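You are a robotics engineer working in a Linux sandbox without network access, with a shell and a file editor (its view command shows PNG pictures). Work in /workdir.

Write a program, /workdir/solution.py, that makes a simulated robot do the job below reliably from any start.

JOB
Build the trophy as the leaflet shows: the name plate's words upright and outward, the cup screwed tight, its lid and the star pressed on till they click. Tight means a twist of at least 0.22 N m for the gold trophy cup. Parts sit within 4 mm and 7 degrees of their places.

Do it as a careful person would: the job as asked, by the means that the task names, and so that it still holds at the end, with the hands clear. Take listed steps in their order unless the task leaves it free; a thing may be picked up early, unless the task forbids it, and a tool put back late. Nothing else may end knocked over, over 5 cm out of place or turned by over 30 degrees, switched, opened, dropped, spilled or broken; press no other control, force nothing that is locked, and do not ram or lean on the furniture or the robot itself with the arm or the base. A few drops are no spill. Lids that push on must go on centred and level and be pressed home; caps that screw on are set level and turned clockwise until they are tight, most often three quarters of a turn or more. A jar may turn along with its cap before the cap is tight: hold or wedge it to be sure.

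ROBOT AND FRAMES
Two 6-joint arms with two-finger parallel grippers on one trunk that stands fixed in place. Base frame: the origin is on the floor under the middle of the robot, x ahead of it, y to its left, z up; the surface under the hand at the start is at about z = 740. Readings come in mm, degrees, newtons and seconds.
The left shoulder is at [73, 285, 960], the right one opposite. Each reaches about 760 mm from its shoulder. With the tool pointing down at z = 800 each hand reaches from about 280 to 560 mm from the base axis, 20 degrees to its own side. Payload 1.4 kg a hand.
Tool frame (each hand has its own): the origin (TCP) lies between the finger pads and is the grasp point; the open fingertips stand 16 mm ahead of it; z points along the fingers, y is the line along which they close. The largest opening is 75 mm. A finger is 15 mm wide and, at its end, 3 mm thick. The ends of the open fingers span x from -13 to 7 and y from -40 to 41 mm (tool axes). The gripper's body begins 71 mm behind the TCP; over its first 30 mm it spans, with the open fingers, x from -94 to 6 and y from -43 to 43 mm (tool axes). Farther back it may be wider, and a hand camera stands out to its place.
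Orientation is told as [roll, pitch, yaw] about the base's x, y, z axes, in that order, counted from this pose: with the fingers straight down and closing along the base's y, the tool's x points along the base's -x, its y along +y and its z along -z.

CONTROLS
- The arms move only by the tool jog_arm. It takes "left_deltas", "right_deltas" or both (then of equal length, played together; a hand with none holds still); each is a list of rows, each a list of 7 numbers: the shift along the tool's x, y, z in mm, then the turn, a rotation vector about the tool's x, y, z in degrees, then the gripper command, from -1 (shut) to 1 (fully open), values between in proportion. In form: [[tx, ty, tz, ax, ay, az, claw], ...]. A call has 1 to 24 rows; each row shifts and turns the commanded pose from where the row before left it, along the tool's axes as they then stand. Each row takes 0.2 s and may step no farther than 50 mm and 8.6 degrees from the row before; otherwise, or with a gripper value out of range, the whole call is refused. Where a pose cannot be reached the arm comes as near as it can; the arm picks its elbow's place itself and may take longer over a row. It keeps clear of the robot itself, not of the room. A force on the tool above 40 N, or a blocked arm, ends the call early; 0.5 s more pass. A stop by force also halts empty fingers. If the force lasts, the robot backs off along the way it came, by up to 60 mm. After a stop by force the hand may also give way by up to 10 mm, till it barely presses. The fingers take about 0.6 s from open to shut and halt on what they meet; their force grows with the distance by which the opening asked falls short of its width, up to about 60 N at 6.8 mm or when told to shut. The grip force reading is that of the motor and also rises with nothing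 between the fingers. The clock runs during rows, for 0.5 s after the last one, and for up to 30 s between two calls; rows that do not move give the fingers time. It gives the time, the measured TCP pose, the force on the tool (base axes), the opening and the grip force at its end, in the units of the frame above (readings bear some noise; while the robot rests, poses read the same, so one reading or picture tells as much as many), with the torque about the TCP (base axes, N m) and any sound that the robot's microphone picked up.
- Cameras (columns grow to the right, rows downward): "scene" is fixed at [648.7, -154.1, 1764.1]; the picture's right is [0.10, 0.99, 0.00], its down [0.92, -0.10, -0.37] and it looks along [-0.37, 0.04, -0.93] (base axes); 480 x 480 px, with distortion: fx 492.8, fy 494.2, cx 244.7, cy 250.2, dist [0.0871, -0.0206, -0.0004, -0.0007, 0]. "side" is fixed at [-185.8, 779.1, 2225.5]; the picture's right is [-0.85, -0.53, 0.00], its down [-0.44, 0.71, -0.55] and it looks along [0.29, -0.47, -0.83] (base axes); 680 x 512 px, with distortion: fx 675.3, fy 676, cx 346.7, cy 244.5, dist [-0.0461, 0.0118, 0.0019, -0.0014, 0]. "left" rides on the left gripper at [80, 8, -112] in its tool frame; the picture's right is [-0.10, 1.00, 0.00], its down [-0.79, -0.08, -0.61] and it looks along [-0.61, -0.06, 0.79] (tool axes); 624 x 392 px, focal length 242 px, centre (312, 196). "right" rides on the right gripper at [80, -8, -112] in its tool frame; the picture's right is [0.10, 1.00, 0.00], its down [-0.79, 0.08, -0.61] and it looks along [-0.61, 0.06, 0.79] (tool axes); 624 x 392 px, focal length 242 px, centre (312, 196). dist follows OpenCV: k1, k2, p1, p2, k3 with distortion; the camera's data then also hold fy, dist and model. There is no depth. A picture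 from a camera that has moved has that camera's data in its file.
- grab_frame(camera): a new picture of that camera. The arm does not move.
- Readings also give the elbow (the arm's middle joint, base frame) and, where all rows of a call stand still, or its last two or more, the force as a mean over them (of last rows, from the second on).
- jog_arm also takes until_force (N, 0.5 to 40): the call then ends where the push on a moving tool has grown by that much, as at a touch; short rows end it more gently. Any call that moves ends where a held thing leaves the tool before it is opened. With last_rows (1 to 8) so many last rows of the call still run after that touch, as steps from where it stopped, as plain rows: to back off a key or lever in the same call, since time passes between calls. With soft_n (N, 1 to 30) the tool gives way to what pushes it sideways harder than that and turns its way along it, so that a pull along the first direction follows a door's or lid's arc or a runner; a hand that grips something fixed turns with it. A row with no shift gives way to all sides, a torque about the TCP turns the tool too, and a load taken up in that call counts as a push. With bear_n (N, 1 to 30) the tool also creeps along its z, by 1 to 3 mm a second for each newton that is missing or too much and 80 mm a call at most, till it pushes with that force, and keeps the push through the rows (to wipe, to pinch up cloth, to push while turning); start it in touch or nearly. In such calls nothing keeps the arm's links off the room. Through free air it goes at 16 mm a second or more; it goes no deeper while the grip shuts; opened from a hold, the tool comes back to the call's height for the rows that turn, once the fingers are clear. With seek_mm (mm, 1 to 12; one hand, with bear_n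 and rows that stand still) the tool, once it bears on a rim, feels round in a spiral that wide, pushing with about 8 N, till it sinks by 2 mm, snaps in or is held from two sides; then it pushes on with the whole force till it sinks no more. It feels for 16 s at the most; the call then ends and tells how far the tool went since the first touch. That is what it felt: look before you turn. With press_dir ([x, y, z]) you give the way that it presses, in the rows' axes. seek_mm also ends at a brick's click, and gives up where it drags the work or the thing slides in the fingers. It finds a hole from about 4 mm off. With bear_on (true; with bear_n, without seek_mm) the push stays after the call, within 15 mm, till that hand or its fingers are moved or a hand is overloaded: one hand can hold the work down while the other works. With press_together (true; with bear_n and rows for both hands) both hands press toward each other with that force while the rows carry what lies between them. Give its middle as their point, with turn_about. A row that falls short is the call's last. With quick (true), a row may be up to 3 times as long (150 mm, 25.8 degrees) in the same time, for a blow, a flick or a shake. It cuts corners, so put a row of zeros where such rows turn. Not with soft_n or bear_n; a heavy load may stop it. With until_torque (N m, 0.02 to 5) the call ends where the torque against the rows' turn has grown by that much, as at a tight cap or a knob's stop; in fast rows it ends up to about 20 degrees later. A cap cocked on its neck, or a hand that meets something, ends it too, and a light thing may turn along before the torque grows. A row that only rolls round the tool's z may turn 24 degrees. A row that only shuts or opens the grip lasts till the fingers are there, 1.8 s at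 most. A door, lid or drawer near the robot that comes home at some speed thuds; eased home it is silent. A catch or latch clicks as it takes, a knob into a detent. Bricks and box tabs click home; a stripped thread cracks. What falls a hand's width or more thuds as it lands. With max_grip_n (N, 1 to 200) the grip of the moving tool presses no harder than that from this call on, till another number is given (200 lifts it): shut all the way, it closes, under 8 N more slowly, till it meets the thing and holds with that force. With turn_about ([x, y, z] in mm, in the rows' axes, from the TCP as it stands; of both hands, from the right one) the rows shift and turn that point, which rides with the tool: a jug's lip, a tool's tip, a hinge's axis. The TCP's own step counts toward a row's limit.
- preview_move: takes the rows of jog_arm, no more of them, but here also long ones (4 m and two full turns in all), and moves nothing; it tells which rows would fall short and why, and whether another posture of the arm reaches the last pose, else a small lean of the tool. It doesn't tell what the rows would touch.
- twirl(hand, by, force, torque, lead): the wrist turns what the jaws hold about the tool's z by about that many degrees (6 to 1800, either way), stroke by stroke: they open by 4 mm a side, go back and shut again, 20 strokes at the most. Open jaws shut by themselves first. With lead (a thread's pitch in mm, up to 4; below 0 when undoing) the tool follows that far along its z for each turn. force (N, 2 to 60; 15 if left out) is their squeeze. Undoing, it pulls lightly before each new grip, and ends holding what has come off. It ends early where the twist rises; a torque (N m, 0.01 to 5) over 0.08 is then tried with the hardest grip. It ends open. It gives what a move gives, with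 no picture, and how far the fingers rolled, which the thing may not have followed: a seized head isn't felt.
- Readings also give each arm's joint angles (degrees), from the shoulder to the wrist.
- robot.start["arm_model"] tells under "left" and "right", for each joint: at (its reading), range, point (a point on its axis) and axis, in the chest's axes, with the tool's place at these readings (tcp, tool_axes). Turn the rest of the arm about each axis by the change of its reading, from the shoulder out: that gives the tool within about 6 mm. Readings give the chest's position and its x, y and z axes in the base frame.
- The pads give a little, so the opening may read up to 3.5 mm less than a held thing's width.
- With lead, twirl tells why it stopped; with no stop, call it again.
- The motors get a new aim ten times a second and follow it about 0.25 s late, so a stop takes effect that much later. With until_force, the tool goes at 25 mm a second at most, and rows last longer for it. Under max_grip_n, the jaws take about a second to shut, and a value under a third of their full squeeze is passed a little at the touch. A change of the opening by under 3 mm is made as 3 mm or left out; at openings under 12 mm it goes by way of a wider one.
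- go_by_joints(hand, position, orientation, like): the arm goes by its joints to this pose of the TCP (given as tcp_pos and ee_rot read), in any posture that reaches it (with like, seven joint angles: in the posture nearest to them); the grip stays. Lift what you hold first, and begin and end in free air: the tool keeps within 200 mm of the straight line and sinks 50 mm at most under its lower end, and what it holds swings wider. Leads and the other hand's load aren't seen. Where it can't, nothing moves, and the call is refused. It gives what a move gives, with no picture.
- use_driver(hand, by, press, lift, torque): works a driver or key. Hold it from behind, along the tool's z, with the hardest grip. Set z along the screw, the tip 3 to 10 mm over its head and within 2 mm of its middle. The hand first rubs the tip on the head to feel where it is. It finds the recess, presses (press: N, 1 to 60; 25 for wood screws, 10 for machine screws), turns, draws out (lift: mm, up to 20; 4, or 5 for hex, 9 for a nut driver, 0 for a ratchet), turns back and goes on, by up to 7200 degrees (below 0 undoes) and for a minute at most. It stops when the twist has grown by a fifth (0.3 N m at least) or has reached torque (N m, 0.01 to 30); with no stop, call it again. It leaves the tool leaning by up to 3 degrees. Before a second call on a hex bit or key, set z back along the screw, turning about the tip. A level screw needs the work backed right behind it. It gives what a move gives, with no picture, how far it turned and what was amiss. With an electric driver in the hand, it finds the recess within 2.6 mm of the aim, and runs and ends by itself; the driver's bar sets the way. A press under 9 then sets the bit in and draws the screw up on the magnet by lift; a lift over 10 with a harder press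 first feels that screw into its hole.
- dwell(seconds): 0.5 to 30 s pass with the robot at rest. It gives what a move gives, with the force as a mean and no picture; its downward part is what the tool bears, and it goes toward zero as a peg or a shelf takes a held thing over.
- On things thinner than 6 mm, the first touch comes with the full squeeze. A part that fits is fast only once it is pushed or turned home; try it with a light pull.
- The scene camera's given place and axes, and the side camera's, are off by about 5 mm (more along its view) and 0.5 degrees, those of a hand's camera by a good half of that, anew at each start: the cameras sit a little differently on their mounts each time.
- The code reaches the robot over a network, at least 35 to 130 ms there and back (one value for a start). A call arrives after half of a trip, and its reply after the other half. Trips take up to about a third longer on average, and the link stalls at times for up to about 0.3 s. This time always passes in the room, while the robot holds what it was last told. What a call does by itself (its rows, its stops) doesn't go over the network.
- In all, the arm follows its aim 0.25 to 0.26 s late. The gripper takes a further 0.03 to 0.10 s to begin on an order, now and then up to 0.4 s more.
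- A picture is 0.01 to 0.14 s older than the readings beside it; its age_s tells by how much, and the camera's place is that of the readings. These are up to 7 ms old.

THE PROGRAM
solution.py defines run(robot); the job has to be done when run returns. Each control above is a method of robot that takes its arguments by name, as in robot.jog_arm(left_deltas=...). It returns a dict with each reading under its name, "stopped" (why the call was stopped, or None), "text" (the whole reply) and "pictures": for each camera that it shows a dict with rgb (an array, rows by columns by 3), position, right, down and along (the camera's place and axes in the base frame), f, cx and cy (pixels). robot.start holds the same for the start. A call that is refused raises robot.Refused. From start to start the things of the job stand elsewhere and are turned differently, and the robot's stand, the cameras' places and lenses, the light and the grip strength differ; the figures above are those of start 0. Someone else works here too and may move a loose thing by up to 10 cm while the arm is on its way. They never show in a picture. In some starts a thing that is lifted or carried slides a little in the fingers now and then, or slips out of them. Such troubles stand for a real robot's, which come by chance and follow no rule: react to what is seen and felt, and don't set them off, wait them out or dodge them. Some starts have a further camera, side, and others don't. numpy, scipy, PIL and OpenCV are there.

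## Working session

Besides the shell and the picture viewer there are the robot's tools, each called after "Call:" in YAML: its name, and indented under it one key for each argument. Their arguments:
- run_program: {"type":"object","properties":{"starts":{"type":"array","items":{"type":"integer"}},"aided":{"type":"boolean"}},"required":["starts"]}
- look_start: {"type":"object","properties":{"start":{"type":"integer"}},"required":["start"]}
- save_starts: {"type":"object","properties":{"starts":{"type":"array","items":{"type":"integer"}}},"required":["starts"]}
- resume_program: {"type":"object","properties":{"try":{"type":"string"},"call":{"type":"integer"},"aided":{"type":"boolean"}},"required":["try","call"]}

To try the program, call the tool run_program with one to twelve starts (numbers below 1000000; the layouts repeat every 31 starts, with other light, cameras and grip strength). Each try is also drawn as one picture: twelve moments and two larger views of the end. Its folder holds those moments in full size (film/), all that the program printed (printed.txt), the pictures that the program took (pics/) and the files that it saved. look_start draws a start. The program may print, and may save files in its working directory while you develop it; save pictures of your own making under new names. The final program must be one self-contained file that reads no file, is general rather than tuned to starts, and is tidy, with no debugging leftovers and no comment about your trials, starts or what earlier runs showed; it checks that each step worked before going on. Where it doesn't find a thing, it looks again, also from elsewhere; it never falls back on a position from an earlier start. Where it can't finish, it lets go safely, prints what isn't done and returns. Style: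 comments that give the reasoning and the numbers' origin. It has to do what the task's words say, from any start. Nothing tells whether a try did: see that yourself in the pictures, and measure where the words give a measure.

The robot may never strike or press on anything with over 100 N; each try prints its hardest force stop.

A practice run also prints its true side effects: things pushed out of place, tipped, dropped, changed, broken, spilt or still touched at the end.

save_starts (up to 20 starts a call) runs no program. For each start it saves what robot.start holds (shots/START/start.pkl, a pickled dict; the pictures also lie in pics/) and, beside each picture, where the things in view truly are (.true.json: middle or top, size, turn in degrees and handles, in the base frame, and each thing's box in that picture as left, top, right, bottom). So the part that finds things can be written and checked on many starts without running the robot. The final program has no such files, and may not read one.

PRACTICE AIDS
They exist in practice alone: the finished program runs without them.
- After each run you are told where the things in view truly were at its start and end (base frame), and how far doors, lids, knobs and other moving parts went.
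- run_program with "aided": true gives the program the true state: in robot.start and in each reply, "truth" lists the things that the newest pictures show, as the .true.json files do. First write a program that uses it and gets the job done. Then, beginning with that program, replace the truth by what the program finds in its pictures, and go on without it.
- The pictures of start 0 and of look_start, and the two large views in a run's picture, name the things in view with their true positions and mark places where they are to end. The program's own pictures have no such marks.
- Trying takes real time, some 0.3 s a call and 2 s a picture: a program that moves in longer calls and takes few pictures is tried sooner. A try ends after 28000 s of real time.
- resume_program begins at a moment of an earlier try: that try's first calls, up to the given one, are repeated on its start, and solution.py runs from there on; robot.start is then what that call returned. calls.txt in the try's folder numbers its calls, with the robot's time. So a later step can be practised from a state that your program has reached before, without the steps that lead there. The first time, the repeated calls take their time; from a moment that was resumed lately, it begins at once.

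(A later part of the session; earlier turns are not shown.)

```bash
cd /workdir && cat src/j_job.py
```

```text
# ---------------------------------------------------------------------------------------------
# The job.
# ---------------------------------------------------------------------------------------------

SLOTTING = {'rises': (0, 45), 'dips': (-7, 7)}      # the room that slot_plate needs, in mm and degrees
CUP_TURNING = Grip(54, 2, 55.2, 60, 20, np.arange(0, -360, -10), [0])


class Job(Handler):
    def __init__(self, robot):
        super().__init__(robot)
        self.turned, self.twists = 0, []        # how far the cup has been turned, and the twists read on the way

    def near_arm(self):
        return min(self.arms, key=self.radius)

    def radius(self, arm):
        return norm((place(self.poses['base']) - shoulder(arm.side))[:2])

    def plate_plan(self):
        return self.plan('plate', self.poses['base'][None] @ SEATS['plate'], skip=('base',), **SLOTTING)

    def plate_sites(self):
        """Free spots for the base while the plate is put in, and their prices."""
        spots, spare = self.free_spots('base')
        # Should the base have to be moved while one hand holds the plate, the other has to be able to reach it.
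        farthest = np.max([norm((spots - shoulder(arm.side))[:, :2], axis=1) for arm in self.arms], 0)
        prices = np.minimum(self.site_prices(spots), 12) + lack(spare, 90, 30) + np.minimum(lack(520, farthest, 25), 20)
        # The leaning hand is 124 mm wide, and has to stay clear of the robot's shelf.
        return spots, prices + lack(spots[:, 0], SHELF[0] + 124, 25)

    def site_for_plate(self):
        """A pose for the base in which the plate can be brought to its holder, if possible on a good site."""
        here, (spots, prices) = self.poses['base'], self.plate_sites()
        try:
            for patience in range(20):
                self.note('base', None)
                wish = self.plan('plate', all_ways(spots, SEATS['plate']), np.repeat(prices, len(ANY_WAY)), **SLOTTING)
                if wish is None:
                    break
                site = wish.target @ inverse(SEATS['plate'])
                self.note('base', site)
                fitting = self.plate_plan()
                self.note('base', here)
                moving = self.plan('base', site @ turn(Z, ANY_WAY))
                if fitting and moving and fitting.cost < wish.cost + 2 and moving.cost < 4 + patience:
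                    return site
                prices[norm(spots - place(site), axis=1) < 70] += 5
        finally:
            self.note('base', here)
        return None

    def turn_base_for_plate(self):
        """Moves and turns the base, unless the plate can easily be put in as it stands."""
        plan = self.plate_plan()
        easy = plan and plan.cost < (8 if plan.arm.held else 5 + plan.grip.price)
        if easy and norm(place(plan.target) - shoulder(plan.arm.side)) < 560:
            return
        site = self.site_for_plate()
        # A leaning tool can't turn it at will: it is then set on the site as it comes, and turned there bit by bit.
        for moves in range(0 if site is None else 4):
            self.move('base', site @ turn(Z, ANY_WAY), 30 * (ANY_WAY > 0) + moves * abs(wrap(ANY_WAY)) / 10)
            if norm(rotvec(site @ inverse(self.poses['base']))) < 10:
                break

    def ensure_site(self):
        """Keeps the base where an arm can finish the trophy, with room for it to wander in the screwing."""
        slack = 35 if 'stem' in self.built else 15 * ('drum' in self.built)
        for _ in range(3):
            if 220 - slack < self.radius(self.near_arm()) < 345 + slack:
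                return
            spots, spare = self.free_spots('base')
            prices = self.site_prices(spots) + lack(spare, 70, 30)
            self.move('base', all_ways(spots), np.repeat(prices, len(ANY_WAY)))

    # --- Feeling a part in ---------------------------------------------------------------------

    def lead(self, arm, *poses, pace=2):
        """Leads the held part through these poses; where it can't follow, it presses with 0.5 N a mm."""
        arm.line(*(pose @ inverse(arm.hold) for pose in poses), pace=pace, free=False)

    def present(self, arm, pose):
        """Brings the held part's underside as exactly as can be to that pose, in free air."""
        arm.settle(pose @ inverse(arm.hold), place(arm.hold))

    def slot_plate(self, arm, seat, side):
        """Feeds the plate into its slot, first the lower corner on that side. Tells whether it went in.

        The slot has well under a mm of play, but its back is the block's face, which stands from
        18 mm (the rails' tops) to 25 mm over the seat: each corner in turn is leant on that.
        """
        corner = np.array([31.0 * side, 1, 0])

        def pose(out, back, up, dip=6, lead=2):
            """That corner's offset from its place, and the degrees by which it dips and leads toward the block."""
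            slant = turn(Z, side * lead) @ turn(Y, side * dip) @ turn(X, 1.5)
            return seat @ shift(side * out, back, up) @ about(corner, slant)

        def reached():
            return (carry(inverse(seat) @ arm.pose @ arm.hold, corner) - corner) * [side, 1, 1]

        def back_out():
            self.lead(arm, pose(-2.5, min(reached()[1], 0) - 1, 28, 3, 0), pace=4)
            return False

        for _ in range(3):
            self.present(arm, pose(-2.5, -4, 22))
            if 20.3 < reached()[2] < 23.5:
                break
        print('    before', reached())  #DBG
        self.lead(arm, pose(-2.5, 2.5, 22))
        face = reached()[1]
        print('    leant', reached(), arm.force)  #DBG
        if not -2.3 < face < 3.3:
            return back_out()
        # Down the face, then along it till the corner meets the end of the slot.
        self.lead(arm, pose(-2.5, face + 1.5, 21), pose(-2.5, face + 1.5, 14.5), pose(5, face + 1.5, 14.5))
        end = reached()[0]
        print('    corner', reached(), arm.force)  #DBG
        if end > 3.5 or reached()[2] > 16.3:
            return back_out()
        # The other corner is swung against the face, and dips in.
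        self.lead(arm, pose(end + 1, face + 1, 14.5), pose(end + 1, face + 1, 14.5, lead=-2),
                  pose(end, face + 1, 8, dip=2, lead=-1.5))
        print('    both', reached(), arm.force)  #DBG
        if place(inverse(seat) @ arm.pose @ arm.hold)[2] > 13.5:
            return back_out()
        self.lead(arm, seat @ shift(*reached()[:2] * [side, 1], 0), pace=3)
        print('    home', reached(), arm.force)  #DBG
        return reached()[2] < 4 or back_out()

    def insert_plate(self):
        if self.lies('plate'):
            # Either hand may end up with the plate, and the other can't lift the base from much beyond 580 mm.
            if max(map(self.radius, self.arms)) > 580:
                spots, prices = self.plate_sites()
                self.move('base', all_ways(spots), np.repeat(prices, len(ANY_WAY)))
            self.regrip_plate()
        self.turn_base_for_plate()
        mark('base')  #DBG
        plan = self.plate_plan()
        if plan is None:
            raise Trouble('there is no way to bring the plate to its holder')
        arm = plan.arm
        self.fetch('plate', plan)
        self.travel(arm, shift(45 * Z) @ self.poses['base'] @ SEATS['plate'] @ inverse(arm.hold))
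        mark('hover')  #DBG
        # Taken by its faces, straight from the stand, the plate is seen edge on and can't be read.
        if arm.grip.width > 2 and self.read_plate(arm) < 1:
            arm.unsure = True
            raise Trouble('the plate is held the wrong way round')
        for side in (1, -1) * 3:
            self.present(arm, self.locate(arm, 'base') @ SEATS['plate'] @ shift(0, -5, 30))
            seat = self.locate(arm, 'base') @ SEATS['plate']
            if self.plate_plan() is None:
                raise Trouble('the plate has shifted in the fingers')
            if self.slot_plate(arm, seat, side):
                return self.release(arm, SEATS['plate'])
        raise Trouble('the plate does not go into its holder')

    def release(self, arm, seat):
        """Lets go of the held part on the trophy, and checks that it is on that seat, if need be from all sides."""
        name, self.lost_at = arm.held, place(self.poses['base'] @ seat)
        top = max(self.top('base'), carry(arm.pose @ arm.hold, MODELS[name].points)[:, 2].max())
        self.let_go(arm, top)
        self.room.posts[name] = [(*self.lost_at[:2], 30, top)]
        views = itertools.chain([self.observe(arm)], self.circle_round(arm, self.lost_at))
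        if not any(self.seated(view, name, seat) for view in views):
            raise Trouble(f'the {name} is not seen on its seat')
        self.build(name, seat)

    def find_hole(self, arm, entry):
        """Taps the held part down lightly here and there round the entry pose, till it sinks in.

        Returns the pose at which it entered. The holes have about 1 mm of play, and the arm lands
        about as far from its aim; so each tap goes where the odds are best after the misses so far.
        """
        def offset():
            return place(arm.pose @ arm.hold) - place(entry)

        def tap(aim, level):
            self.present(arm, shift(*aim, level + 4.5) @ entry)
            before = offset()
            self.lead(arm, shift(*aim, level - 4.5) @ entry, pace=2.5)
            print('    tap', aim, before, offset(), arm.force)  #DBG
            return before, offset()

        # A first tap beside the hole tells the height at which the part is stopped.
        aim = 5 * arm.pose[:2, 1]
        touch = tap(aim, 0)[1]
        level, drift = touch[2] - 0.5, 0.4 * (touch[:2] - aim)
        # A picture errs mostly along its line of sight, so that height also tells where the hole is. What
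        # is left is about a pixel or two (1.5 mm), with a long tail for a camera that is a degree askew.
        sight = place(entry) - place(arm.rig.camera(arm.q))
        grid = np.moveaxis(np.mgrid[-6:6.01:0.25, -6:6.01:0.25], 0, -1)
        odds = (1 + (norm(grid - 0.6 * level * sight[:2] / sight[2], axis=2) / 1.5) ** 2) ** -2
        for misses in range(32):
            if misses > 1:
                self.observe(arm)               # each tap may swivel the part a little between the pads
            aim = grid[np.unravel_index(cv2.GaussianBlur(odds, (0, 0), 3).argmax(), odds.shape)] - drift
            before, touch = tap(aim, level)
            middle = (before + touch)[:2] / 2
            if touch[2] < level - 1.3:
                self.lead(arm, shift(*middle, level - 7) @ entry)
                print('    deeper', offset(), arm.force)  #DBG
                if offset()[2] < level - 3:
                    return shift(*middle, level) @ entry
            level += 0.4 * (touch[2] - level)
            drift += 0.3 * (touch[:2] - aim - drift)
            for spot in (middle, touch[:2]):
                odds *= 1 - 0.65 * np.exp(-norm(grid - spot, axis=2) ** 2)
        arm.unsure = True
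        raise Trouble(f'the {arm.held} does not go in')

    def lower(self, arm, entry, way):
        """Leads the held part that far down from the entry pose, in stages, so that nothing is forced."""
        def depth():
            return (place(entry) - place(arm.pose @ arm.hold))[2]

        def sinks(stage, aside):
            goal = min(depth() + stage, way)
            self.lead(arm, shift(aside - (goal + 1) * Z) @ entry, pace=stage / 3)
            print('    lower', aside[:2], goal, place(arm.pose @ arm.hold) - place(entry), arm.force)  #DBG
            return depth() > goal - 2 - stage / 5

        # A part may catch on the rod's upper 26 mm; it is then lifted and tried a little aside.
        for aside in np.vstack([np.zeros(3), circle(1.2, 0, 4), circle(2, 0, 6), circle(3, 0, 6)]):
            if aside.any():
                self.lead(arm, shift(aside + (2 - depth()) * Z) @ entry)
            while sinks(6, aside):
                if depth() > min(way - 3.2, 26):
                    while depth() < way - 5.2 and sinks(16, np.zeros(3)):
                        pass
                    return
        raise Trouble(f'the {arm.held} is caught on the way down')

    def bring(self, name, height, lean, spins=ANY_WAY):
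        """Fetches a part, by way of a nearer spot if need be, and holds it over the trophy."""
        for relays in range(6):
            # Farther out than 430 mm an arm stops too unsurely to find a hole.
            near = self.near_arm()
            arms = [arm for arm in self.arms if arm is near or self.radius(arm) < 430]
            grasps = self.grasps(name, arms, GRIPS[name][:1])
            entries = self.poses['base'] @ shift(height * Z) @ turn(Z, np.array(spins))
            plan = self.plan(name, entries, rises=(0, 25, -10), skip=('base', 'rod'), lean=lean, grasps=grasps)
            with suppress(Surprise):
                # An awkward posture is also a less well measured one, so a second handling pays.
                if plan and (plan.cost < 4 or relays or plan.arm.held):
                    print('  bring', name, plan.arm.name, round(plan.cost, 1), round(angle(plan.tool[:3, 2], -Z)), round(self.radius(plan.arm)))  #DBG
                    self.fetch(name, plan)
                    break
                if self.lies(name):
                    self.hand_over(name, [near] if name == 'star' else self.arms)
                else:
                    self.relay(name, [near])
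        else:
            raise Trouble(f'the {name} cannot be brought to the trophy')
        arm = plan.arm
        self.travel(arm, shift(25 * Z) @ plan.target @ inverse(arm.hold))
        entry = inverse(self.poses['base']) @ plan.target
        self.present(arm, shift(10 * Z) @ self.over(arm, entry))
        return arm, self.over(arm, entry)

    def over(self, arm, entry):
        """A pose given in the base's frame, placed by a fresh picture of the trophy."""
        point = carry(self.locate(arm, 'base'), place(entry))
        return at(point, self.poses['base'] @ entry)

    def thread(self, name):
        """Leads a part down the rod to its seat, or till the rod's tip is 8 mm from the palm."""
        self.ensure_site()
        arm, entry = self.bring(name, ROD_TIP, 25)
        mark('over ' + name)  #DBG
        entry = self.find_hole(arm, entry)
        tool = entry @ inverse(arm.hold)
        room = (carry(inverse(tool), place(entry))[2] + 71 - 8) / -tool[2, 2]       # the palm is 71 mm behind the TCP
        self.lower(arm, entry, min(ROD_TIP - SEATS[name][2, 3], room))
        self.release(arm, SEATS[name])

    def slip_into_dish(self, arm, entry, side):
        """Dips the column's foot on that side into the dish, whose round wall centres it. Tells whether it went in.

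        Tapped on the rim, the column would swivel between the pads. At a slant of 8 degrees, the most that
        the rod inside allows, that edge is 2.7 mm lower than its middle and goes in without a touch.
        """
        way = side * arm.pose[:3, 1] * [1, 1, 0]

        def pose(along, down, slant):
            edge = place(entry) + 19.5 * way
            return shift(along * way - down * Z) @ about(edge, twist(slant * np.cross(Z, way))) @ entry

        self.present(arm, pose(-7, -3, 8))
        self.lead(arm, pose(-7, 3.5, 8))
        print('    dipped', place(arm.pose @ arm.hold) - place(entry), arm.force)  #DBG
        self.lead(arm, pose(3.5, 4, 8))
        print('    wall', place(arm.pose @ arm.hold) - place(entry), arm.force)  #DBG
        self.lead(arm, pose(3.5, 4, 8), pose(3, 5, 0), pose(1, 9, 0))
        print('    down', place(arm.pose @ arm.hold) - place(entry), arm.force)  #DBG
        return (place(entry) - place(arm.pose @ arm.hold))[2] > 4.5

    def place_column(self):
        """The column is wide enough to go over the rod unaided, but has to find the dish, whose rim is 8 mm high."""
        self.ensure_site()
        arm, entry = self.bring('column', ROD_TIP, 25)
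        mark('over column')  #DBG
        rim = SEATS['column'][2, 3] + 8
        for side, aside in zip((1, -1) * 4, (0, 0, 2, -2, -2, 2, 4, -4)):
            self.lead(arm, at([*entry[:2, 3], TABLE + rim + 10], entry), pace=8)
            entry = at(carry(self.locate(arm, 'base'), rim * Z) + aside * np.cross(arm.pose[:3, 1], Z), entry)
            if self.slip_into_dish(arm, entry, side):
                return self.release(arm, SEATS['column'])
        arm.unsure = True
        raise Trouble('the column does not go into the dish')

    # --- The cup, its lid and the star ---------------------------------------------------------

    def place_cup(self):
        self.ensure_site()
        arm, entry = self.bring('cup', ROD_TIP, 25)
        mark('over cup')  #DBG
        self.find_hole(arm, entry)
        self.release(arm, self.seat('cup'))

    def best_stroke(self):
        """The arm, and the tool's poses in the cup's frame, for the longest clockwise turn up to 180 degrees."""
        cup = self.poses['base'] @ self.built['cup']
        tools = CUP_TURNING.tools_for(cup)
        best = (-np.inf,)
        for arm in self.arms:
            cost = self.strain(arm, [tools, shift(3 * Z) @ tools], 75, ('base', 'rod'))
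            for first, length in itertools.product(range(36), range(5, 20)):
                span = (first + np.arange(length)) % 36
                if (worth := (3 - cost[span]).sum()) > best[0]:
                    best = worth, arm, inverse(cup) @ tools[span]
        if len(best) == 1:
            raise Trouble('the cup is out of reach for turning')
        return best[1:]

    def screw_cup(self):
        """Turns the cup, stroke by stroke, till the twist is well over 0.22 N m.

        The base would turn along at 0.15 N m, so the hand bears down on it meanwhile. It then slips
        at about 0.5 N m, which also keeps the thread from being forced.
        """
        arm, tools = self.best_stroke()
        self.reach_for_cup(arm, tools[0])
        twists, base, limit = self.twists, self.poses['base'], self.turned + 360 * (THREAD + 3)
        while self.turned < limit:
            cup = self.take_cup(arm, at(place(self.locate(arm, 'base')), base), tools[0])
            for first in range(0, len(tools) - 1, 3):
                goals = cup @ tools[first:first + 4]
                arm.push = -(12 if self.turned < 360 * (THREAD - 1) else 18) * Z
                arm.line(*goals, pace=12, free=False)
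                self.turned += 10 * (len(goals) - 1)
                twists.append(arm.read('torque')[2])
                # The first turn is loose, so it shows what the joints' friction adds to the reading.
                tight = min(twists[-2:]) - np.median(twists[:12]) > 0.3
                print('    twist', self.turned, twists[-1], round((arm.command - arm.motors)[5], 1), arm.force, place(arm.pose) - place(goals[-1]))  #DBG
                # A base that walks round one of its corners drags the hand aside, and would tip.
                if tight or norm((place(arm.pose) - place(goals[-1]))[:2]) > 7.5:
                    break
            arm.press(0)
            arm.open(75)
            self.built['cup'] = shift(max(THREAD - self.turned / 360, 0) * Z) @ SEATS['cup']
            if tight:
                return self.let_go(arm, self.top('base'))
            arm.line(*shift((place(arm.pose) - place(goals[-1])) * [1, 1, 0]) @ cup @ tools[:first + 4][::-1], pace=15)
        raise Trouble('the cup does not come tight')

    def press_home(self, arm, name):
        """Bears down harder and harder till the click is heard."""
        for newtons in range(10, 56, 5):
            if 'snap' not in arm.heard:
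                arm.press(newtons)
                print('    press', newtons, arm.force, place(arm.pose), arm.heard)  #DBG
        arm.press(0)
        if 'snap' not in arm.heard:
            raise Trouble(f'the {name} does not click')
        self.clicked.add(name)

    def fit_lid(self):
        self.face_arm()
        arm, entry = self.bring('lid', SEATS['lid'][2, 3] + 6, 15)
        mark('over lid')  #DBG
        arm.heard = ''
        self.find_hole(arm, entry)
        self.press_home(arm, 'lid')
        self.release(arm, SEATS['lid'])

    def face_arm(self):
        """Turns the trophy by its cup, clockwise, till the plate faces the nearer arm or away from it."""
        for _ in range(4):
            self.ensure_site()
            arm = self.near_arm()
            self.read_heading(arm)
            base = self.poses['base']
            degrees = (heading(base[:3, 1]) - heading(place(base) - shoulder(arm.side)) + 30) % 180 - 30
            if degrees < 30:
                return
            turner, tools = self.best_stroke()
            spare = max(len(tools) - round(degrees / 10) - 1, 0)
            tools = tools[spare // 2:len(tools) - (spare + 1) // 2]
            self.reach_for_cup(turner, tools[0])
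            cup = self.take_cup(turner, self.locate(turner, 'base'), tools[0])
            turner.line(*cup @ tools, pace=8, free=False)
            self.let_go(turner, self.top('base'))
        raise Trouble('the trophy does not turn')

    def reach_for_cup(self, arm, tool):
        """Brings the open hand over the cup. Far out, it has to lean away from the arm to get that high."""
        self.park(arm.other)
        if arm.held:
            self.put_away(arm)
        arm.open(75)
        goal = backed(self.poses['base'] @ self.built['cup'] @ tool, self.top('base'))
        across = carry(turn(Z, heading(place(goal) - shoulder(arm.side))), -Y)
        goals = np.array([about(place(goal), twist(lean * across)) @ goal for lean in range(0, 16, 3)])
        self.travel(arm, goals[np.argmax(leeway(arm.rig.joints(goals)) > 1)])

    def take_cup(self, arm, base, tool):
        """Shuts the jaws on the cup's rim. Returns the cup's pose, at the height at which the hand has come to rest."""
        cup = base @ self.built['cup']
        arm.settle(cup @ tool)
        if abs(arm.shut(CUP_TURNING.squeeze) - CUP_TURNING.width + 1) > 3:
            raise Trouble('the fingers did not close on the cup as they should')
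        return shift((arm.pose - cup @ tool)[2, 3] * Z) @ cup

    def fit_star(self):
        self.face_arm()
        arm, entry = self.bring('star', SEATS['star'][2, 3] + 8, 34, [0, 180])
        mark('over star')  #DBG
        arm.heard = ''
        entry = self.find_hole(arm, entry)
        self.press_home(arm, 'star')
        self.release(arm, at(place(SEATS['star']), inverse(self.poses['base']) @ entry))

    def attempt(self, part, step, *arguments):
        """Does a step; after a mishap it takes stock and, unless its part is in place by then, begins again."""
        for tries in range(8):
            try:
                if tries and self.poses:
                    self.recover(part, tries > 1)
                if part not in self.built:
                    step(*arguments)
                return
            except (Trouble, self.link.robot.Refused) as trouble:
                print(f'Mishap: {trouble}.')
                print(' ' + '>'.join(f.name for f in traceback.extract_tb(sys.exc_info()[2])[1:])); tr(self, *TT); mark('mishap')  #DBG
        raise Trouble('too many mishaps')

    def steps(self):
        """What the leaflet asks, in its order: (what is then done, the part that it adds, the step, its arguments)."""
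        return [('kit found', None, self.survey),
                ('name plate put in', 'plate', self.insert_plate),
                ('drum put on', 'drum', self.thread, 'drum'),
                ('dish put on', 'dish', self.thread, 'dish'),
                ('column put on', 'column', self.place_column),
                ('top put on', 'top', self.thread, 'top'),
                ('stem put on', 'stem', self.thread, 'stem'),
                ('cup put on', 'cup', self.place_cup),
                ('cup screwed tight', None, self.screw_cup),
                ('lid pressed on', 'lid', self.fit_lid),
                ('star pressed on', 'star', self.fit_star)]

    def stand_clear(self):
        """Sets down whatever is still held, and takes both hands away."""
        for arm in self.arms:
            for action in (self.retreat, lambda arm: arm.held and self.put_away(arm), self.park):
                try:
                    action(arm)
                except (Trouble, self.link.robot.Refused) as trouble:
                    print(f'Mishap: {trouble}.')
```

```bash
cd /workdir && cat src/h_bench.py
```

```text
# ---------------------------------------------------------------------------------------------
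# The bench: what is known of the things on it, and how to look at them.
# ---------------------------------------------------------------------------------------------

# Each part's pose in the finished trophy, from the leaflet and the parts' heights.
SEATS = {'plate': shift(0, -46.6, 5), 'drum': shift(0, 0, 30), 'dish': shift(0, 0, 48), 'column': shift(0, 0, 52),
         'top': shift(0, 0, 116), 'stem': shift(0, 0, 132), 'cup': shift(0, 0, 160), 'lid': shift(0, 0, 212),
         'star': shift(0, 0, 234)}

# Viewpoints for measuring an arm: bearing from the line to the parts, radius, height, tilt, swing, roll.
# They stay above the rod (z = 909) and bring every joint into play.
SURVEY = [(0, 250, 1000, 0, 0, 0), (22, 360, 965, 5, 0, -10), (28, 300, 970, 0, 0, -60), (15, 340, 980, 15, -30, -25),
          (0, 420, 965, 22, 0, 0), (-15, 340, 980, 15, 30, 25), (-25, 330, 970, 0, 0, 60), (-20, 370, 965, 5, 0, 10),
          (-8, 400, 965, 12, -15, 80), (8, 400, 965, 12, 15, -80), (0, 330, 1060, 20, 0, 0)]
# Viewpoints for finding things again: a few first, then more.
OVERVIEWS = [[(0, 300, 980, 5, 0, 0), (20, 380, 965, 15, 0, 0), (-20, 380, 965, 15, 0, 0)],
             [(45, 280, 980, 0, 0, 0), (25, 300, 970, 0, 0, -70), (0, 200, 1000, -10, 0, 0), (-25, 300, 970, 0, 0, 70),
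              (-45, 280, 980, 0, 0, 0), (0, 460, 965, 30, 0, 0)]]


class Bench:
    def __init__(self, robot):
        self.link = Link(robot)
        self.arms = [Arm(self.link, 'left'), Arm(self.link, 'right')]
        self.arms[0].other, self.arms[1].other = self.arms[::-1]
        self.room = Room()
        self.lost_at = 400 * X                  # where a thing last left the fingers unbidden
        self.poses, self.built = {}, {}         # poses of the loose things, and of the parts on the base in its frame
        self.clicked = set()                    # the parts that were heard to click home
        self.misses = []                        # the tool's poses at grips that have failed

    def model(self, name):
        if name == 'base':
            return sum((MODELS[part].moved(seat) for part, seat in self.built.items()), MODELS['base'])
        return MODELS[name]

    def top(self, name):
        return carry(self.poses[name], self.model(name).points)[:, 2].max()

    def lies(self, name):
        return name in self.poses and self.poses[name][2, 2] < 0.9

    def raised(self, name):
        """Whether a thing is off the table: the plate in its slot, or a part that has fallen onto another thing."""
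        return name in self.poses and carry(self.poses[name], MODELS[name].points)[:, 2].min() > TABLE + 3

    def neighbours(self, point, but):
        """The things that may hide something near that point."""
        return sum((self.model(name).moved(T) for name, T in self.poses.items()
                    if name not in but and norm(place(T) - point) < 170), Model())

    def note(self, name, pose):
        """Records where a thing now stands (None: nowhere), for finding it and for keeping clear of it."""
        posts = self.room.posts
        for key in (name, 'rod') if name == 'base' else (name,):
            self.poses.pop(key, None)
            posts.pop(key, None)
        if pose is None:
            return
        self.poses[name] = pose
        if name == 'base':
            stack = max([0] + [seat[2, 3] + MODELS[part].points[:, 2].max() for part, seat in self.built.items()])
            posts[name] = [(*carry(pose, [x, y, 0])[:2], 34, TABLE + 41) for x in (-22, 22) for y in (-25, 22)]
            posts['rod'] = [(*pose[:2, 3], 10, TABLE + ROD_TIP), (*pose[:2, 3], 29, TABLE + stack)]
        elif name in ('stand', 'plate') and not self.lies(name):
            length, radius = (58, 24) if name == 'stand' else (24, 10)
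            posts[name] = [(*carry(pose, MODELS[name].middle + x * X)[:2], radius, self.top(name))
                           for x in np.linspace(-length, length, 5)]
        else:
            middle = carry(pose, MODELS[name].middle)[:2]
            radius = norm(carry(pose, MODELS[name].points)[:, :2] - middle, axis=1).max()
            posts[name] = [(*middle, radius, self.top(name))]

    def load(self, arm):
        """Some points on the held thing, in the tool frame."""
        if arm.held:
            points = self.model(arm.held).points
            return carry(arm.hold, points[::len(points) // 60 + 1])

    def travel(self, arm, goal):
        q = arm.rig.joints(goal)
        if leeway(q) < 0:
            raise Trouble(f'the {arm.name} arm cannot reach that far')
        arm.swing(self.room.route(arm, q, self.load(arm)), 22 if arm.held else 36)

    def park(self, arm):
        """Takes an arm high and to its own side, out of the other's way."""
        home = facing(arm.side, polar(arm.side, 22 * arm.side, 270, 1070), 25)
        if norm(place(arm.pose) - place(home)) > 25:
            self.travel(arm, home)

    def visit(self, arm, goal):
        """Goes to a viewpoint and yields its picture, unless there is no way."""
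        try:
            self.travel(arm, goal)
        except Trouble as trouble:
            print(f'A viewpoint is left out: {trouble}.')
        else:
            yield self.observe(arm)

    def tour(self, arm, target, viewpoints):
        """Pictures of the table round the target from the viewpoints, raised where they aren't free."""
        for bearing, radius, z, tilt, swing, roll in viewpoints:
            for higher in range(0, 150, 25):
                point = polar(arm.side, heading(target - shoulder(arm.side)) + bearing, radius - higher / 2, z + higher)
                goal = facing(arm.side, point, tilt + higher / 10) @ turn(X, -swing) @ turn(Z, -roll)
                q = arm.rig.joints(goal)
                if leeway(q) > 2 and self.room.clearance(arm, q, arm.opening, self.load(arm)) > 20:
                    yield from self.visit(arm, goal)
                    break

    def circle_round(self, arm, point):
        """Pictures of a point from up to four sides, past what stands over it."""
        eyes = np.vstack([circle(radius, z, 24) for radius in (140, 190) for z in (260, 310)])
        wrists = (turn(Y, -np.array([0, 15, 30]))[:, None] @ DOWN @ turn(Z, np.arange(-90, 91, 30))).reshape(-1, 4, 4)
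        toward = heading(point - shoulder(arm.side))
        tools = shift(point) @ turn(Z, toward) @ shift(eyes)[:, None] @ wrists @ shift(-place(arm.rig.mount))
        x, y, z = np.moveaxis(place(inverse(tools @ arm.rig.mount) @ shift(point)), -1, 0)
        q = arm.rig.joints(tools)
        # The fingers cover the lower half of the picture.
        able = (abs(x / z) < 0.8) & (abs(y / z + 0.28) < 0.2) & (leeway(q) > 3)
        able &= self.room.clearance(arm, q, arm.opening, self.load(arm)) > 25
        for bearing in (90, 180, 270, 0):
            off = abs(wrap(heading(eyes.T) - bearing))[:, None]
            cost = np.where(able & (off < 45), off / 30 + abs(q[..., 5]) / 60 + abs(x / z) + z / 100, np.inf)
            if cost.min() < np.inf:
                yield from self.visit(arm, tools[np.unravel_index(cost.argmin(), cost.shape)])

    def survey(self):
        """Finds the kit, and measures both arms against it."""
        for arm in self.arms:
            arm.resync()
            arm.open(75)
        # Until the things are known, nothing may sweep lower than the rod's tip.
        self.room.posts['unknown'] = [(450, 0, 600, TABLE + ROD_TIP)]
        for arm in self.arms:
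            self.park(arm)
        scene = View(self.link.robot.grab_frame(camera='scene')['pictures']['scene'])
        marks = scene.on_level(small_blobs(scene), TABLE + 12)
        marks = marks[(marks[:, 0] > 180) & (norm(marks[:, :2], axis=1) < 850)]
        if len(marks) < 3:
            raise Trouble('the parts are not in view')
        surveys = {}
        for arm in self.arms:
            views = surveys[arm.rig] = list(self.tour(arm, np.median(marks, 0), SURVEY))
            self.park(arm)
            arm.table_hue = np.median([view.table_hue for view in views], 0)
            arm.rig.measure_mount(views[::2])
            for view in views:
                arm.covered(view)
            align_roughly(arm.rig, views, marks)
        views = [view.posed(rig.camera(view.reading)) for rig in surveys for view in surveys[rig]]
        poses = identify({name: sum((sightings(view, name, MODELS[name]) for view in views), []) for name in KIT})
        calibrate(surveys, poses)
        del self.room.posts['unknown']
        self.enter(poses)
        self.room.chart([scene] + [view.posed(rig.camera(view.reading)) for rig in surveys for view in surveys[rig]])
        if len(poses) < len(KIT):
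            self.take_stock()

    def enter(self, poses):
        for name, pose in poses.items():
            if name == 'rack':
                self.note('plate', pose @ PLATE_IN_STAND)
            self.note('stand' if name == 'rack' else name, pose)

    def lookouts(self, doubtful):
        """Tours that may show the things in the list, which shrinks meanwhile: (arm, target, viewpoints)."""
        for viewpoints, rank in ((OVERVIEWS[0], 0), (OVERVIEWS[0], 1), (OVERVIEWS[1], 0), (OVERVIEWS[1], 1)):
            done = []
            for name in list(doubtful):
                target = place(self.poses[name]) if name in self.poses else self.lost_at
                arm = sorted(self.arms, key=lambda arm: norm(target - shoulder(arm.side)) + 400 * bool(arm.held))[rank]
                bearing = heading(target - shoulder(arm.side))
                covered = any(other is arm and abs(bearing - earlier) < 25 for other, earlier in done)
                if name in doubtful and not covered:
                    done.append((arm, bearing))
                    yield arm, target, viewpoints

    def take_stock(self):
        """Looks round, from more and more places, till every loose thing is accounted for."""
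        settled = [*self.built, *(arm.held for arm in self.arms)]
        doubtful = [name for name in ('base', *SEATS, 'stand') if name not in settled]
        seen, views = {}, []
        # A thing that has been moved may be anywhere within 100 mm of where it was.
        self.room.posts['unknown'] = [(x, y, radius + 100, top) for name in (*doubtful, 'rod')
                                      for x, y, radius, top in self.room.posts.get(name, ())]
        try:
            for arm, target, viewpoints in self.lookouts(doubtful):
                self.park(arm.other)
                for view in self.tour(arm, target, viewpoints):
                    views.append(view)
                    doubtful[:] = [name for name in doubtful if not self.confirm(view, name)]
                    if not doubtful:
                        return
                racked = {'stand', 'plate'} <= set(doubtful) and ('plate' in self.poses) == ('stand' in self.poses)
                racked &= not self.lies('plate')
                sought = [name for name in doubtful if not (racked and name in ('stand', 'plate'))] + ['rack'] * racked
                found = self.search(views, sought, [name for name in self.poses if name not in doubtful], seen)
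                print('    stock', doubtful, {n: place(self.poses.get(n, np.eye(4))) for n in found})  #DBG
                found += ['stand', 'plate'] * ('rack' in found)
                doubtful[:] = [name for name in doubtful if name not in found]
        finally:
            del self.room.posts['unknown']
        if set(doubtful) - {'stand'}:
            self.misses.clear()
            raise Trouble(f'not to be found: {", ".join(doubtful)}')

    def search(self, views, sought, sure, seen):
        """Notes the sought things that the pictures show besides the sure ones, and returns their names.

        seen keeps each thing's sightings in each picture from one search to the next.
        """
        for view, name in itertools.product(views, sure):
            covered = view.paint(self.model(name).moved(self.poses[name]), np.zeros_like(view.labels)) > 0
            # A part may have come down on the stand, so there only the wood is left out of account.
            view.labels[covered & ((view.labels == GOLD) | (name != 'stand'))] = UNSEEN
        for name, view in itertools.product(sought, views):
            if (name, view) not in seen:
                # What seems to lie well off the table is a picture in the leaflet.
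                seen[name, view] = [(score, T) for score, T in sightings(view, name, self.model(name), fallen=True)
                                    if self.room.lookup(self.room.table, carry(T, MODELS[name].middle)) > -25]
        found = identify({name: sum((seen[name, view] for view in views), []) for name in sought},
                         [carry(self.poses[name], MODELS[name].middle)[:2] for name in sure if name != 'stand'])
        self.enter(found)
        for name in set(found) & set(SEATS):
            self.note(name, self.true_rest(views, name))
        return list(found)

    def true_rest(self, views, name):
        """A part that was found close to another thing may lie on it or lean on it, or be back in its slot."""
        model, flat = MODELS[name], self.poses[name]
        if self.room.gap(carry(flat, model.points), (name, 'unknown')).min() > 10:
            return flat
        others = self.neighbours(place(flat), (name,))

        def borne_out(T):
            fits = [view.fit(model, T, (3, 3, 1.5, 0.15, 0.15, 3), 6, others) for view in views]
            return sum(merit(view, model, fit) ** 2 for view, fit in zip(views, fits))

        free, poses = fit_together(views, model, flat, others), [flat]
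        if carry(free, model.middle)[2] > carry(flat, model.middle)[2] + 4:
            poses.append(free)
        if name == 'plate' and 'stand' in self.poses:
            poses.append(self.poses['stand'] @ PLATE_IN_STAND)
        print('    rests', [(carry(T, model.middle), round(angle(T[2, :3], flat[2, :3])), round(borne_out(T), 2)) for T in poses])  #DBG
        # The rest on the table is the likeliest, unless it would reach well in under another thing.
        buried = others.hides(carry(flat, 0.75 * model.points + 0.25 * model.middle), place(flat) + 1e4 * Z).any()
        pose = max(poses, key=lambda T: borne_out(T) * (1 if T is not flat else 0.7 if buried else 1.2))
        if name == 'plate' and pose[2, 2] < 0.9:
            # Either long edge may count as the upper one, by whose ends it is taken: the freer one does.
            pose = max(pose, pose @ about(model.middle, turn(Y, 180)),
                       key=lambda T: self.room.gap(carry(T, [[-38, 0, 33], [38, 0, 33]]), (name, 'unknown')).min())
        return pose

    def confirm(self, view, name):
        """Whether a picture shows a thing where it was noted or, if it is astray, on its seat in the trophy."""
        if name in self.poses:
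            return self.sight(view, name) is not None
        due = next(part for part in SEATS if part not in self.built)
        if name != due or 'base' not in self.poses or not self.seated(view, name, self.seat(name)):
            return False
        pose = self.poses['base'] @ self.seat(name)
        if name in self.clicked or name not in ('lid', 'star'):
            self.build(name, self.seat(name))
        # These two have to be taken again to be pressed home. If the fingers met nothing there, the picture errs.
        elif all(norm(place(miss) - place(pose)) > 45 for miss in self.misses):
            self.note(name, pose)
        return name in self.built or name in self.poses

    @staticmethod
    def seat(name):
        """Where a part comes to rest when it is put on; the cup then stands on its thread."""
        return shift(THREAD * (name == 'cup') * Z) @ SEATS[name]

    def build(self, name, seat):
        self.built[name] = seat
        self.note(name, None)
        self.note('base', self.poses['base'])

    def seated(self, view, name, seat):
        """Whether a picture shows the part on that seat, within the 4 mm that are allowed."""
        model, whole = MODELS[name], copy.copy(view)
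        whole.cover = view.cover + model.moved(self.poses['base'] @ seat)
        base = self.sight(whole, 'base')
        base = self.poses['base'] if base is None else base
        trophy = self.model('base')
        fit = view.fit(model, base @ seat, (0.7, 0.7, 4, 0.5, 0.5, 0.5), 6, trophy.moved(base))
        # Edges that the trophy has without the part prove nothing: the lid's rim looks like the cup's.
        anyway = [carry(T, view.contour(trophy, T, view.cover)[:, :3]) for T in (base, self.by_head(view, base, 0))]
        support = fit.support_apart(view.pixels(np.vstack(anyway)), 3)
        print('    seated', name, round(fit.support, 2), round(support, 2), round(merit(view, model, fit), 2), place(inverse(base @ seat) @ fit.pose))  #DBG
        height = place(inverse(base @ seat) @ fit.pose)[2]
        # A part that was heard to click needs less proof.
        return support > (0.35 if name in self.clicked else 0.5) and merit(view, model, fit) > 0.2 and -3 < height < 5

    def observe(self, arm):
        """Takes a picture, and measures in it how the held thing sits in the fingers."""
        view = arm.look()
        if arm.held:
            fit = self.fit_held(arm, view.posed(arm.rig.mount))
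            print('    hold', arm.held, round(fit.support, 2), place(fit.pose) - place(arm.hold), rotvec(fit.pose @ inverse(arm.hold)), arm.opening)  #DBG
            if fit.support > (0.25 if arm.held == 'base' else 0.4):
                arm.hold = fit.pose
            else:
                arm.unsure = True
            held = self.model(arm.held).moved(view.pose @ inverse(arm.rig.mount) @ arm.hold)
            view.cover += held
            view.paint(held, view.labels, colour=UNSEEN)
        return view

    def fit_held(self, arm, view):
        """The jaws centre a thing, but it may slide down the pads and swivel between them."""
        model, pads = self.model(arm.held), arm.grip.pads
        turns = {'base': (0.2, 0.4, 0.2), 'plate': (0.2, 0.4, 0.2), 'star': (3, 2, 3)}.get(arm.held, (0.2, 2, 0.2))
        fit = view.fit(model, arm.hold, (2, 1.5, 1.5, *turns), 8, pivot=pads)
        if arm.held == 'base' or fit.support > 0.6:
            return fit
        # An outline looks much the same at another tilt, so a sudden swivel is only believed if all else fails.
        swivels = (0,) if fit.support > 0.45 and arm.held != 'star' else (0, 10, -10, 20, -20, 32, -32, 45, -45)
        down = -arm.pose[2, :3] * [1, 0, 1]
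        spread = (2, 1.5, 1.5, turns[0], 5 if len(swivels) > 1 else turns[1], turns[2])
        guesses = [shift(slide * down) @ about(carry(arm.hold, pads), turn(Y, degrees)) @ arm.hold
                   for slide in (0, 8, 16, 24) for degrees in swivels]
        other = max((view.fit(model, guess, spread, 8, pivot=pads) for guess in guesses),
                    key=lambda other: merit(view, model, other) - norm(rotvec(other.pose @ inverse(arm.hold))) / 1000)
        change = other.pose @ inverse(fit.pose)
        print('    other', round(fit.support, 2), round(other.support, 2), rotvec(change), carry(other.pose, pads) - carry(fit.pose, pads))  #DBG
        moved = abs(rotvec(change)[1]) > 6 or norm(carry(other.pose, pads) - carry(fit.pose, pads)) > 4
        return other if moved and other.support > fit.support + 0.05 else fit

    def read_plate(self, arm):
        """1 if the held plate shows its words upright, -1 if upside down, 0 if it shows its blank back."""
        view = self.observe(arm).posed(arm.rig.mount)
        z, x = np.mgrid[3:35.1:0.5, -26:26.1:0.5]
        pixels = view.pixels(carry(arm.hold, np.dstack([x, 0 * x - 1, z])))
        face = cv2.remap(view.rgb.mean(2) + 5, pixels.astype(np.float32), None, cv2.INTER_LINEAR)
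        # Ink is what is darker than its surroundings. The words darken the face by 6 to 14 percent, and as
        # their capitals stand over the small letters, their centre lies about 3 mm above the plate's.
        ink = np.maximum(0.94 - face / cv2.morphologyEx(face, cv2.MORPH_CLOSE, np.ones((15, 15))), 0)
        print('    words', ink.mean(), np.average(z - 19, weights=ink + 1e-9))  #DBG
        return np.sign((ink * (z - z.mean())).sum()) if ink.mean() > 0.03 else 0

    def sight(self, view, name):
        """The pose that a picture gives a thing near its noted place, or None if it isn't there."""
        model, guess, company = self.model(name), self.poses[name], (name,)
        if name == 'plate' and not self.lies(name):
            model, company = MODELS['rack'].moved(inverse(PLATE_IN_STAND)), ('plate', 'stand')
        others = self.neighbours(place(guess), company)
        spin = 0.02 if name in ROUND and abs(guess[2, 2]) > 0.99 else 8
        for reach in (12, 30):
            fit = view.fit(model, guess, (10, 10, 1.5, 0.15, 0.15, spin), reach, others)
            print('    sight', name, round(fit.support, 2), round(merit(view, model, fit), 2), place(fit.pose) - place(guess), rotvec(fit.pose @ inverse(guess)))  #DBG
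            if merit(view, model, fit) > 0.5 and norm(place(fit.pose) - place(guess)) < 22:
                turned = turn(Z, rotvec(fit.pose @ inverse(guess))[2]) @ guess
                self.note(name, at([*fit.pose[:2, 3], guess[2, 3]], turned))
                return fit.pose
        return None

    def read_heading(self, arm):
        """Finds afresh which way the trophy faces. Only its foot tells: the rest looks alike from all sides."""
        foot = MODELS['base'] + MODELS['plate'].moved(SEATS['plate'])
        stack = Model(*self.model('base').pieces[len(foot.pieces):])
        headings, evidence, base = np.arange(0, 360, 0.5), [], self.poses['base']
        self.park(arm.other)
        for view in self.circle_round(arm, place(base)):
            found = view.best_fit(stack, base, (10, 10, 1.5, 0.15, 0.15, 0.02), (10, 25))
            print('    stack', round(found.support, 2), place(found.pose) - place(base))  #DBG
            if found.support > 0.5:
                base = at([*found.pose[:2, 3], TABLE], base)
                fits = [view.fit(foot, found.pose @ turn(Z, a), (2, 2, 1.5, 0.15, 0.15, 8), 0, stack.moved(found.pose))
                        for a in range(0, 360, 10)]
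                # By chance, marble and shadows bear out about 0.3 of the edges.
                votes = [max(fit.weights @ (fit.agreement - 0.3), 0) *
                         np.exp(-(wrap(headings - heading(fit.pose[:3, 0])) / 4) ** 2) for fit in fits]
                evidence.append(np.max(votes, 0))
                print('    foot', [(round(float(headings[k])), round(evidence[-1][k])) for k in range(720) if evidence[-1][k] > max(1, evidence[-1][k - 1], evidence[-1][(k + 1) % 720])])  #DBG
        if not evidence:
            raise Trouble('the base is not where it was')
        self.note('base', shift(place(base)) @ turn(Z, headings[np.sum(evidence, 0).argmax()]))
        print('  heading', wrap(heading(self.poses['base'][:3, 0]))); tr(self, 'base')  #DBG

    def locate(self, arm, name):
        """A thing's pose, from a fresh picture."""
        view = self.observe(arm)
        if arm.unsure:
            raise Trouble(f'the {arm.held} is not in the fingers as it should be')
        pose = self.sight(view, name)
        if pose is None:
            raise Trouble(f'the {name} is not where it was')
        if 180 in TILTS.get(name, ()) and abs(pose[2, 2]) > 0.99:
            self.check_way_up(view, name)
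        return self.by_head(view, pose, 0.55) if name == 'base' else pose

    def check_way_up(self, view, name):
        """From afar, a part that has fallen looks much alike either way up. Close by, the edges that differ tell."""
        model = MODELS[name]
        poses = self.poses[name], self.poses[name] @ about(model.middle, turn(Y, 180))
        noted, other = (view.best_fit(model, T, (10, 10, 1.5, 0.15, 0.15, 0.02), (12, 30)) for T in poses)
        print('    way up', name, round(noted.support_apart(other.pixels, 2), 2), round(other.support_apart(noted.pixels, 2), 2))  #DBG
        if other.support > 0.55 and other.support_apart(noted.pixels, 2) > noted.support_apart(other.pixels, 2) + 0.1:
            self.note(name, poses[1])
            raise Surprise(f'the {name} lies the other way up')

    def by_head(self, view, base, least):
        """The base's pose by the cup and lid on it, if their fit has at least that support.

        A camera that is a degree askew sees foot and rim 4 mm out of line, and the rim is what counts.
        """
        if 'cup' not in self.built:
            return base
        head = sum((MODELS[part].moved(self.built[part]) for part in ('cup', 'lid') if part in self.built), Model())
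        fit = view.best_fit(head, base, (3, 3, 1, 0.15, 0.15, 0.02), (0, 9))
        print('    head', round(fit.support, 2), place(fit.pose) - place(base))  #DBG
        return fit.pose if fit.support > least else base
```

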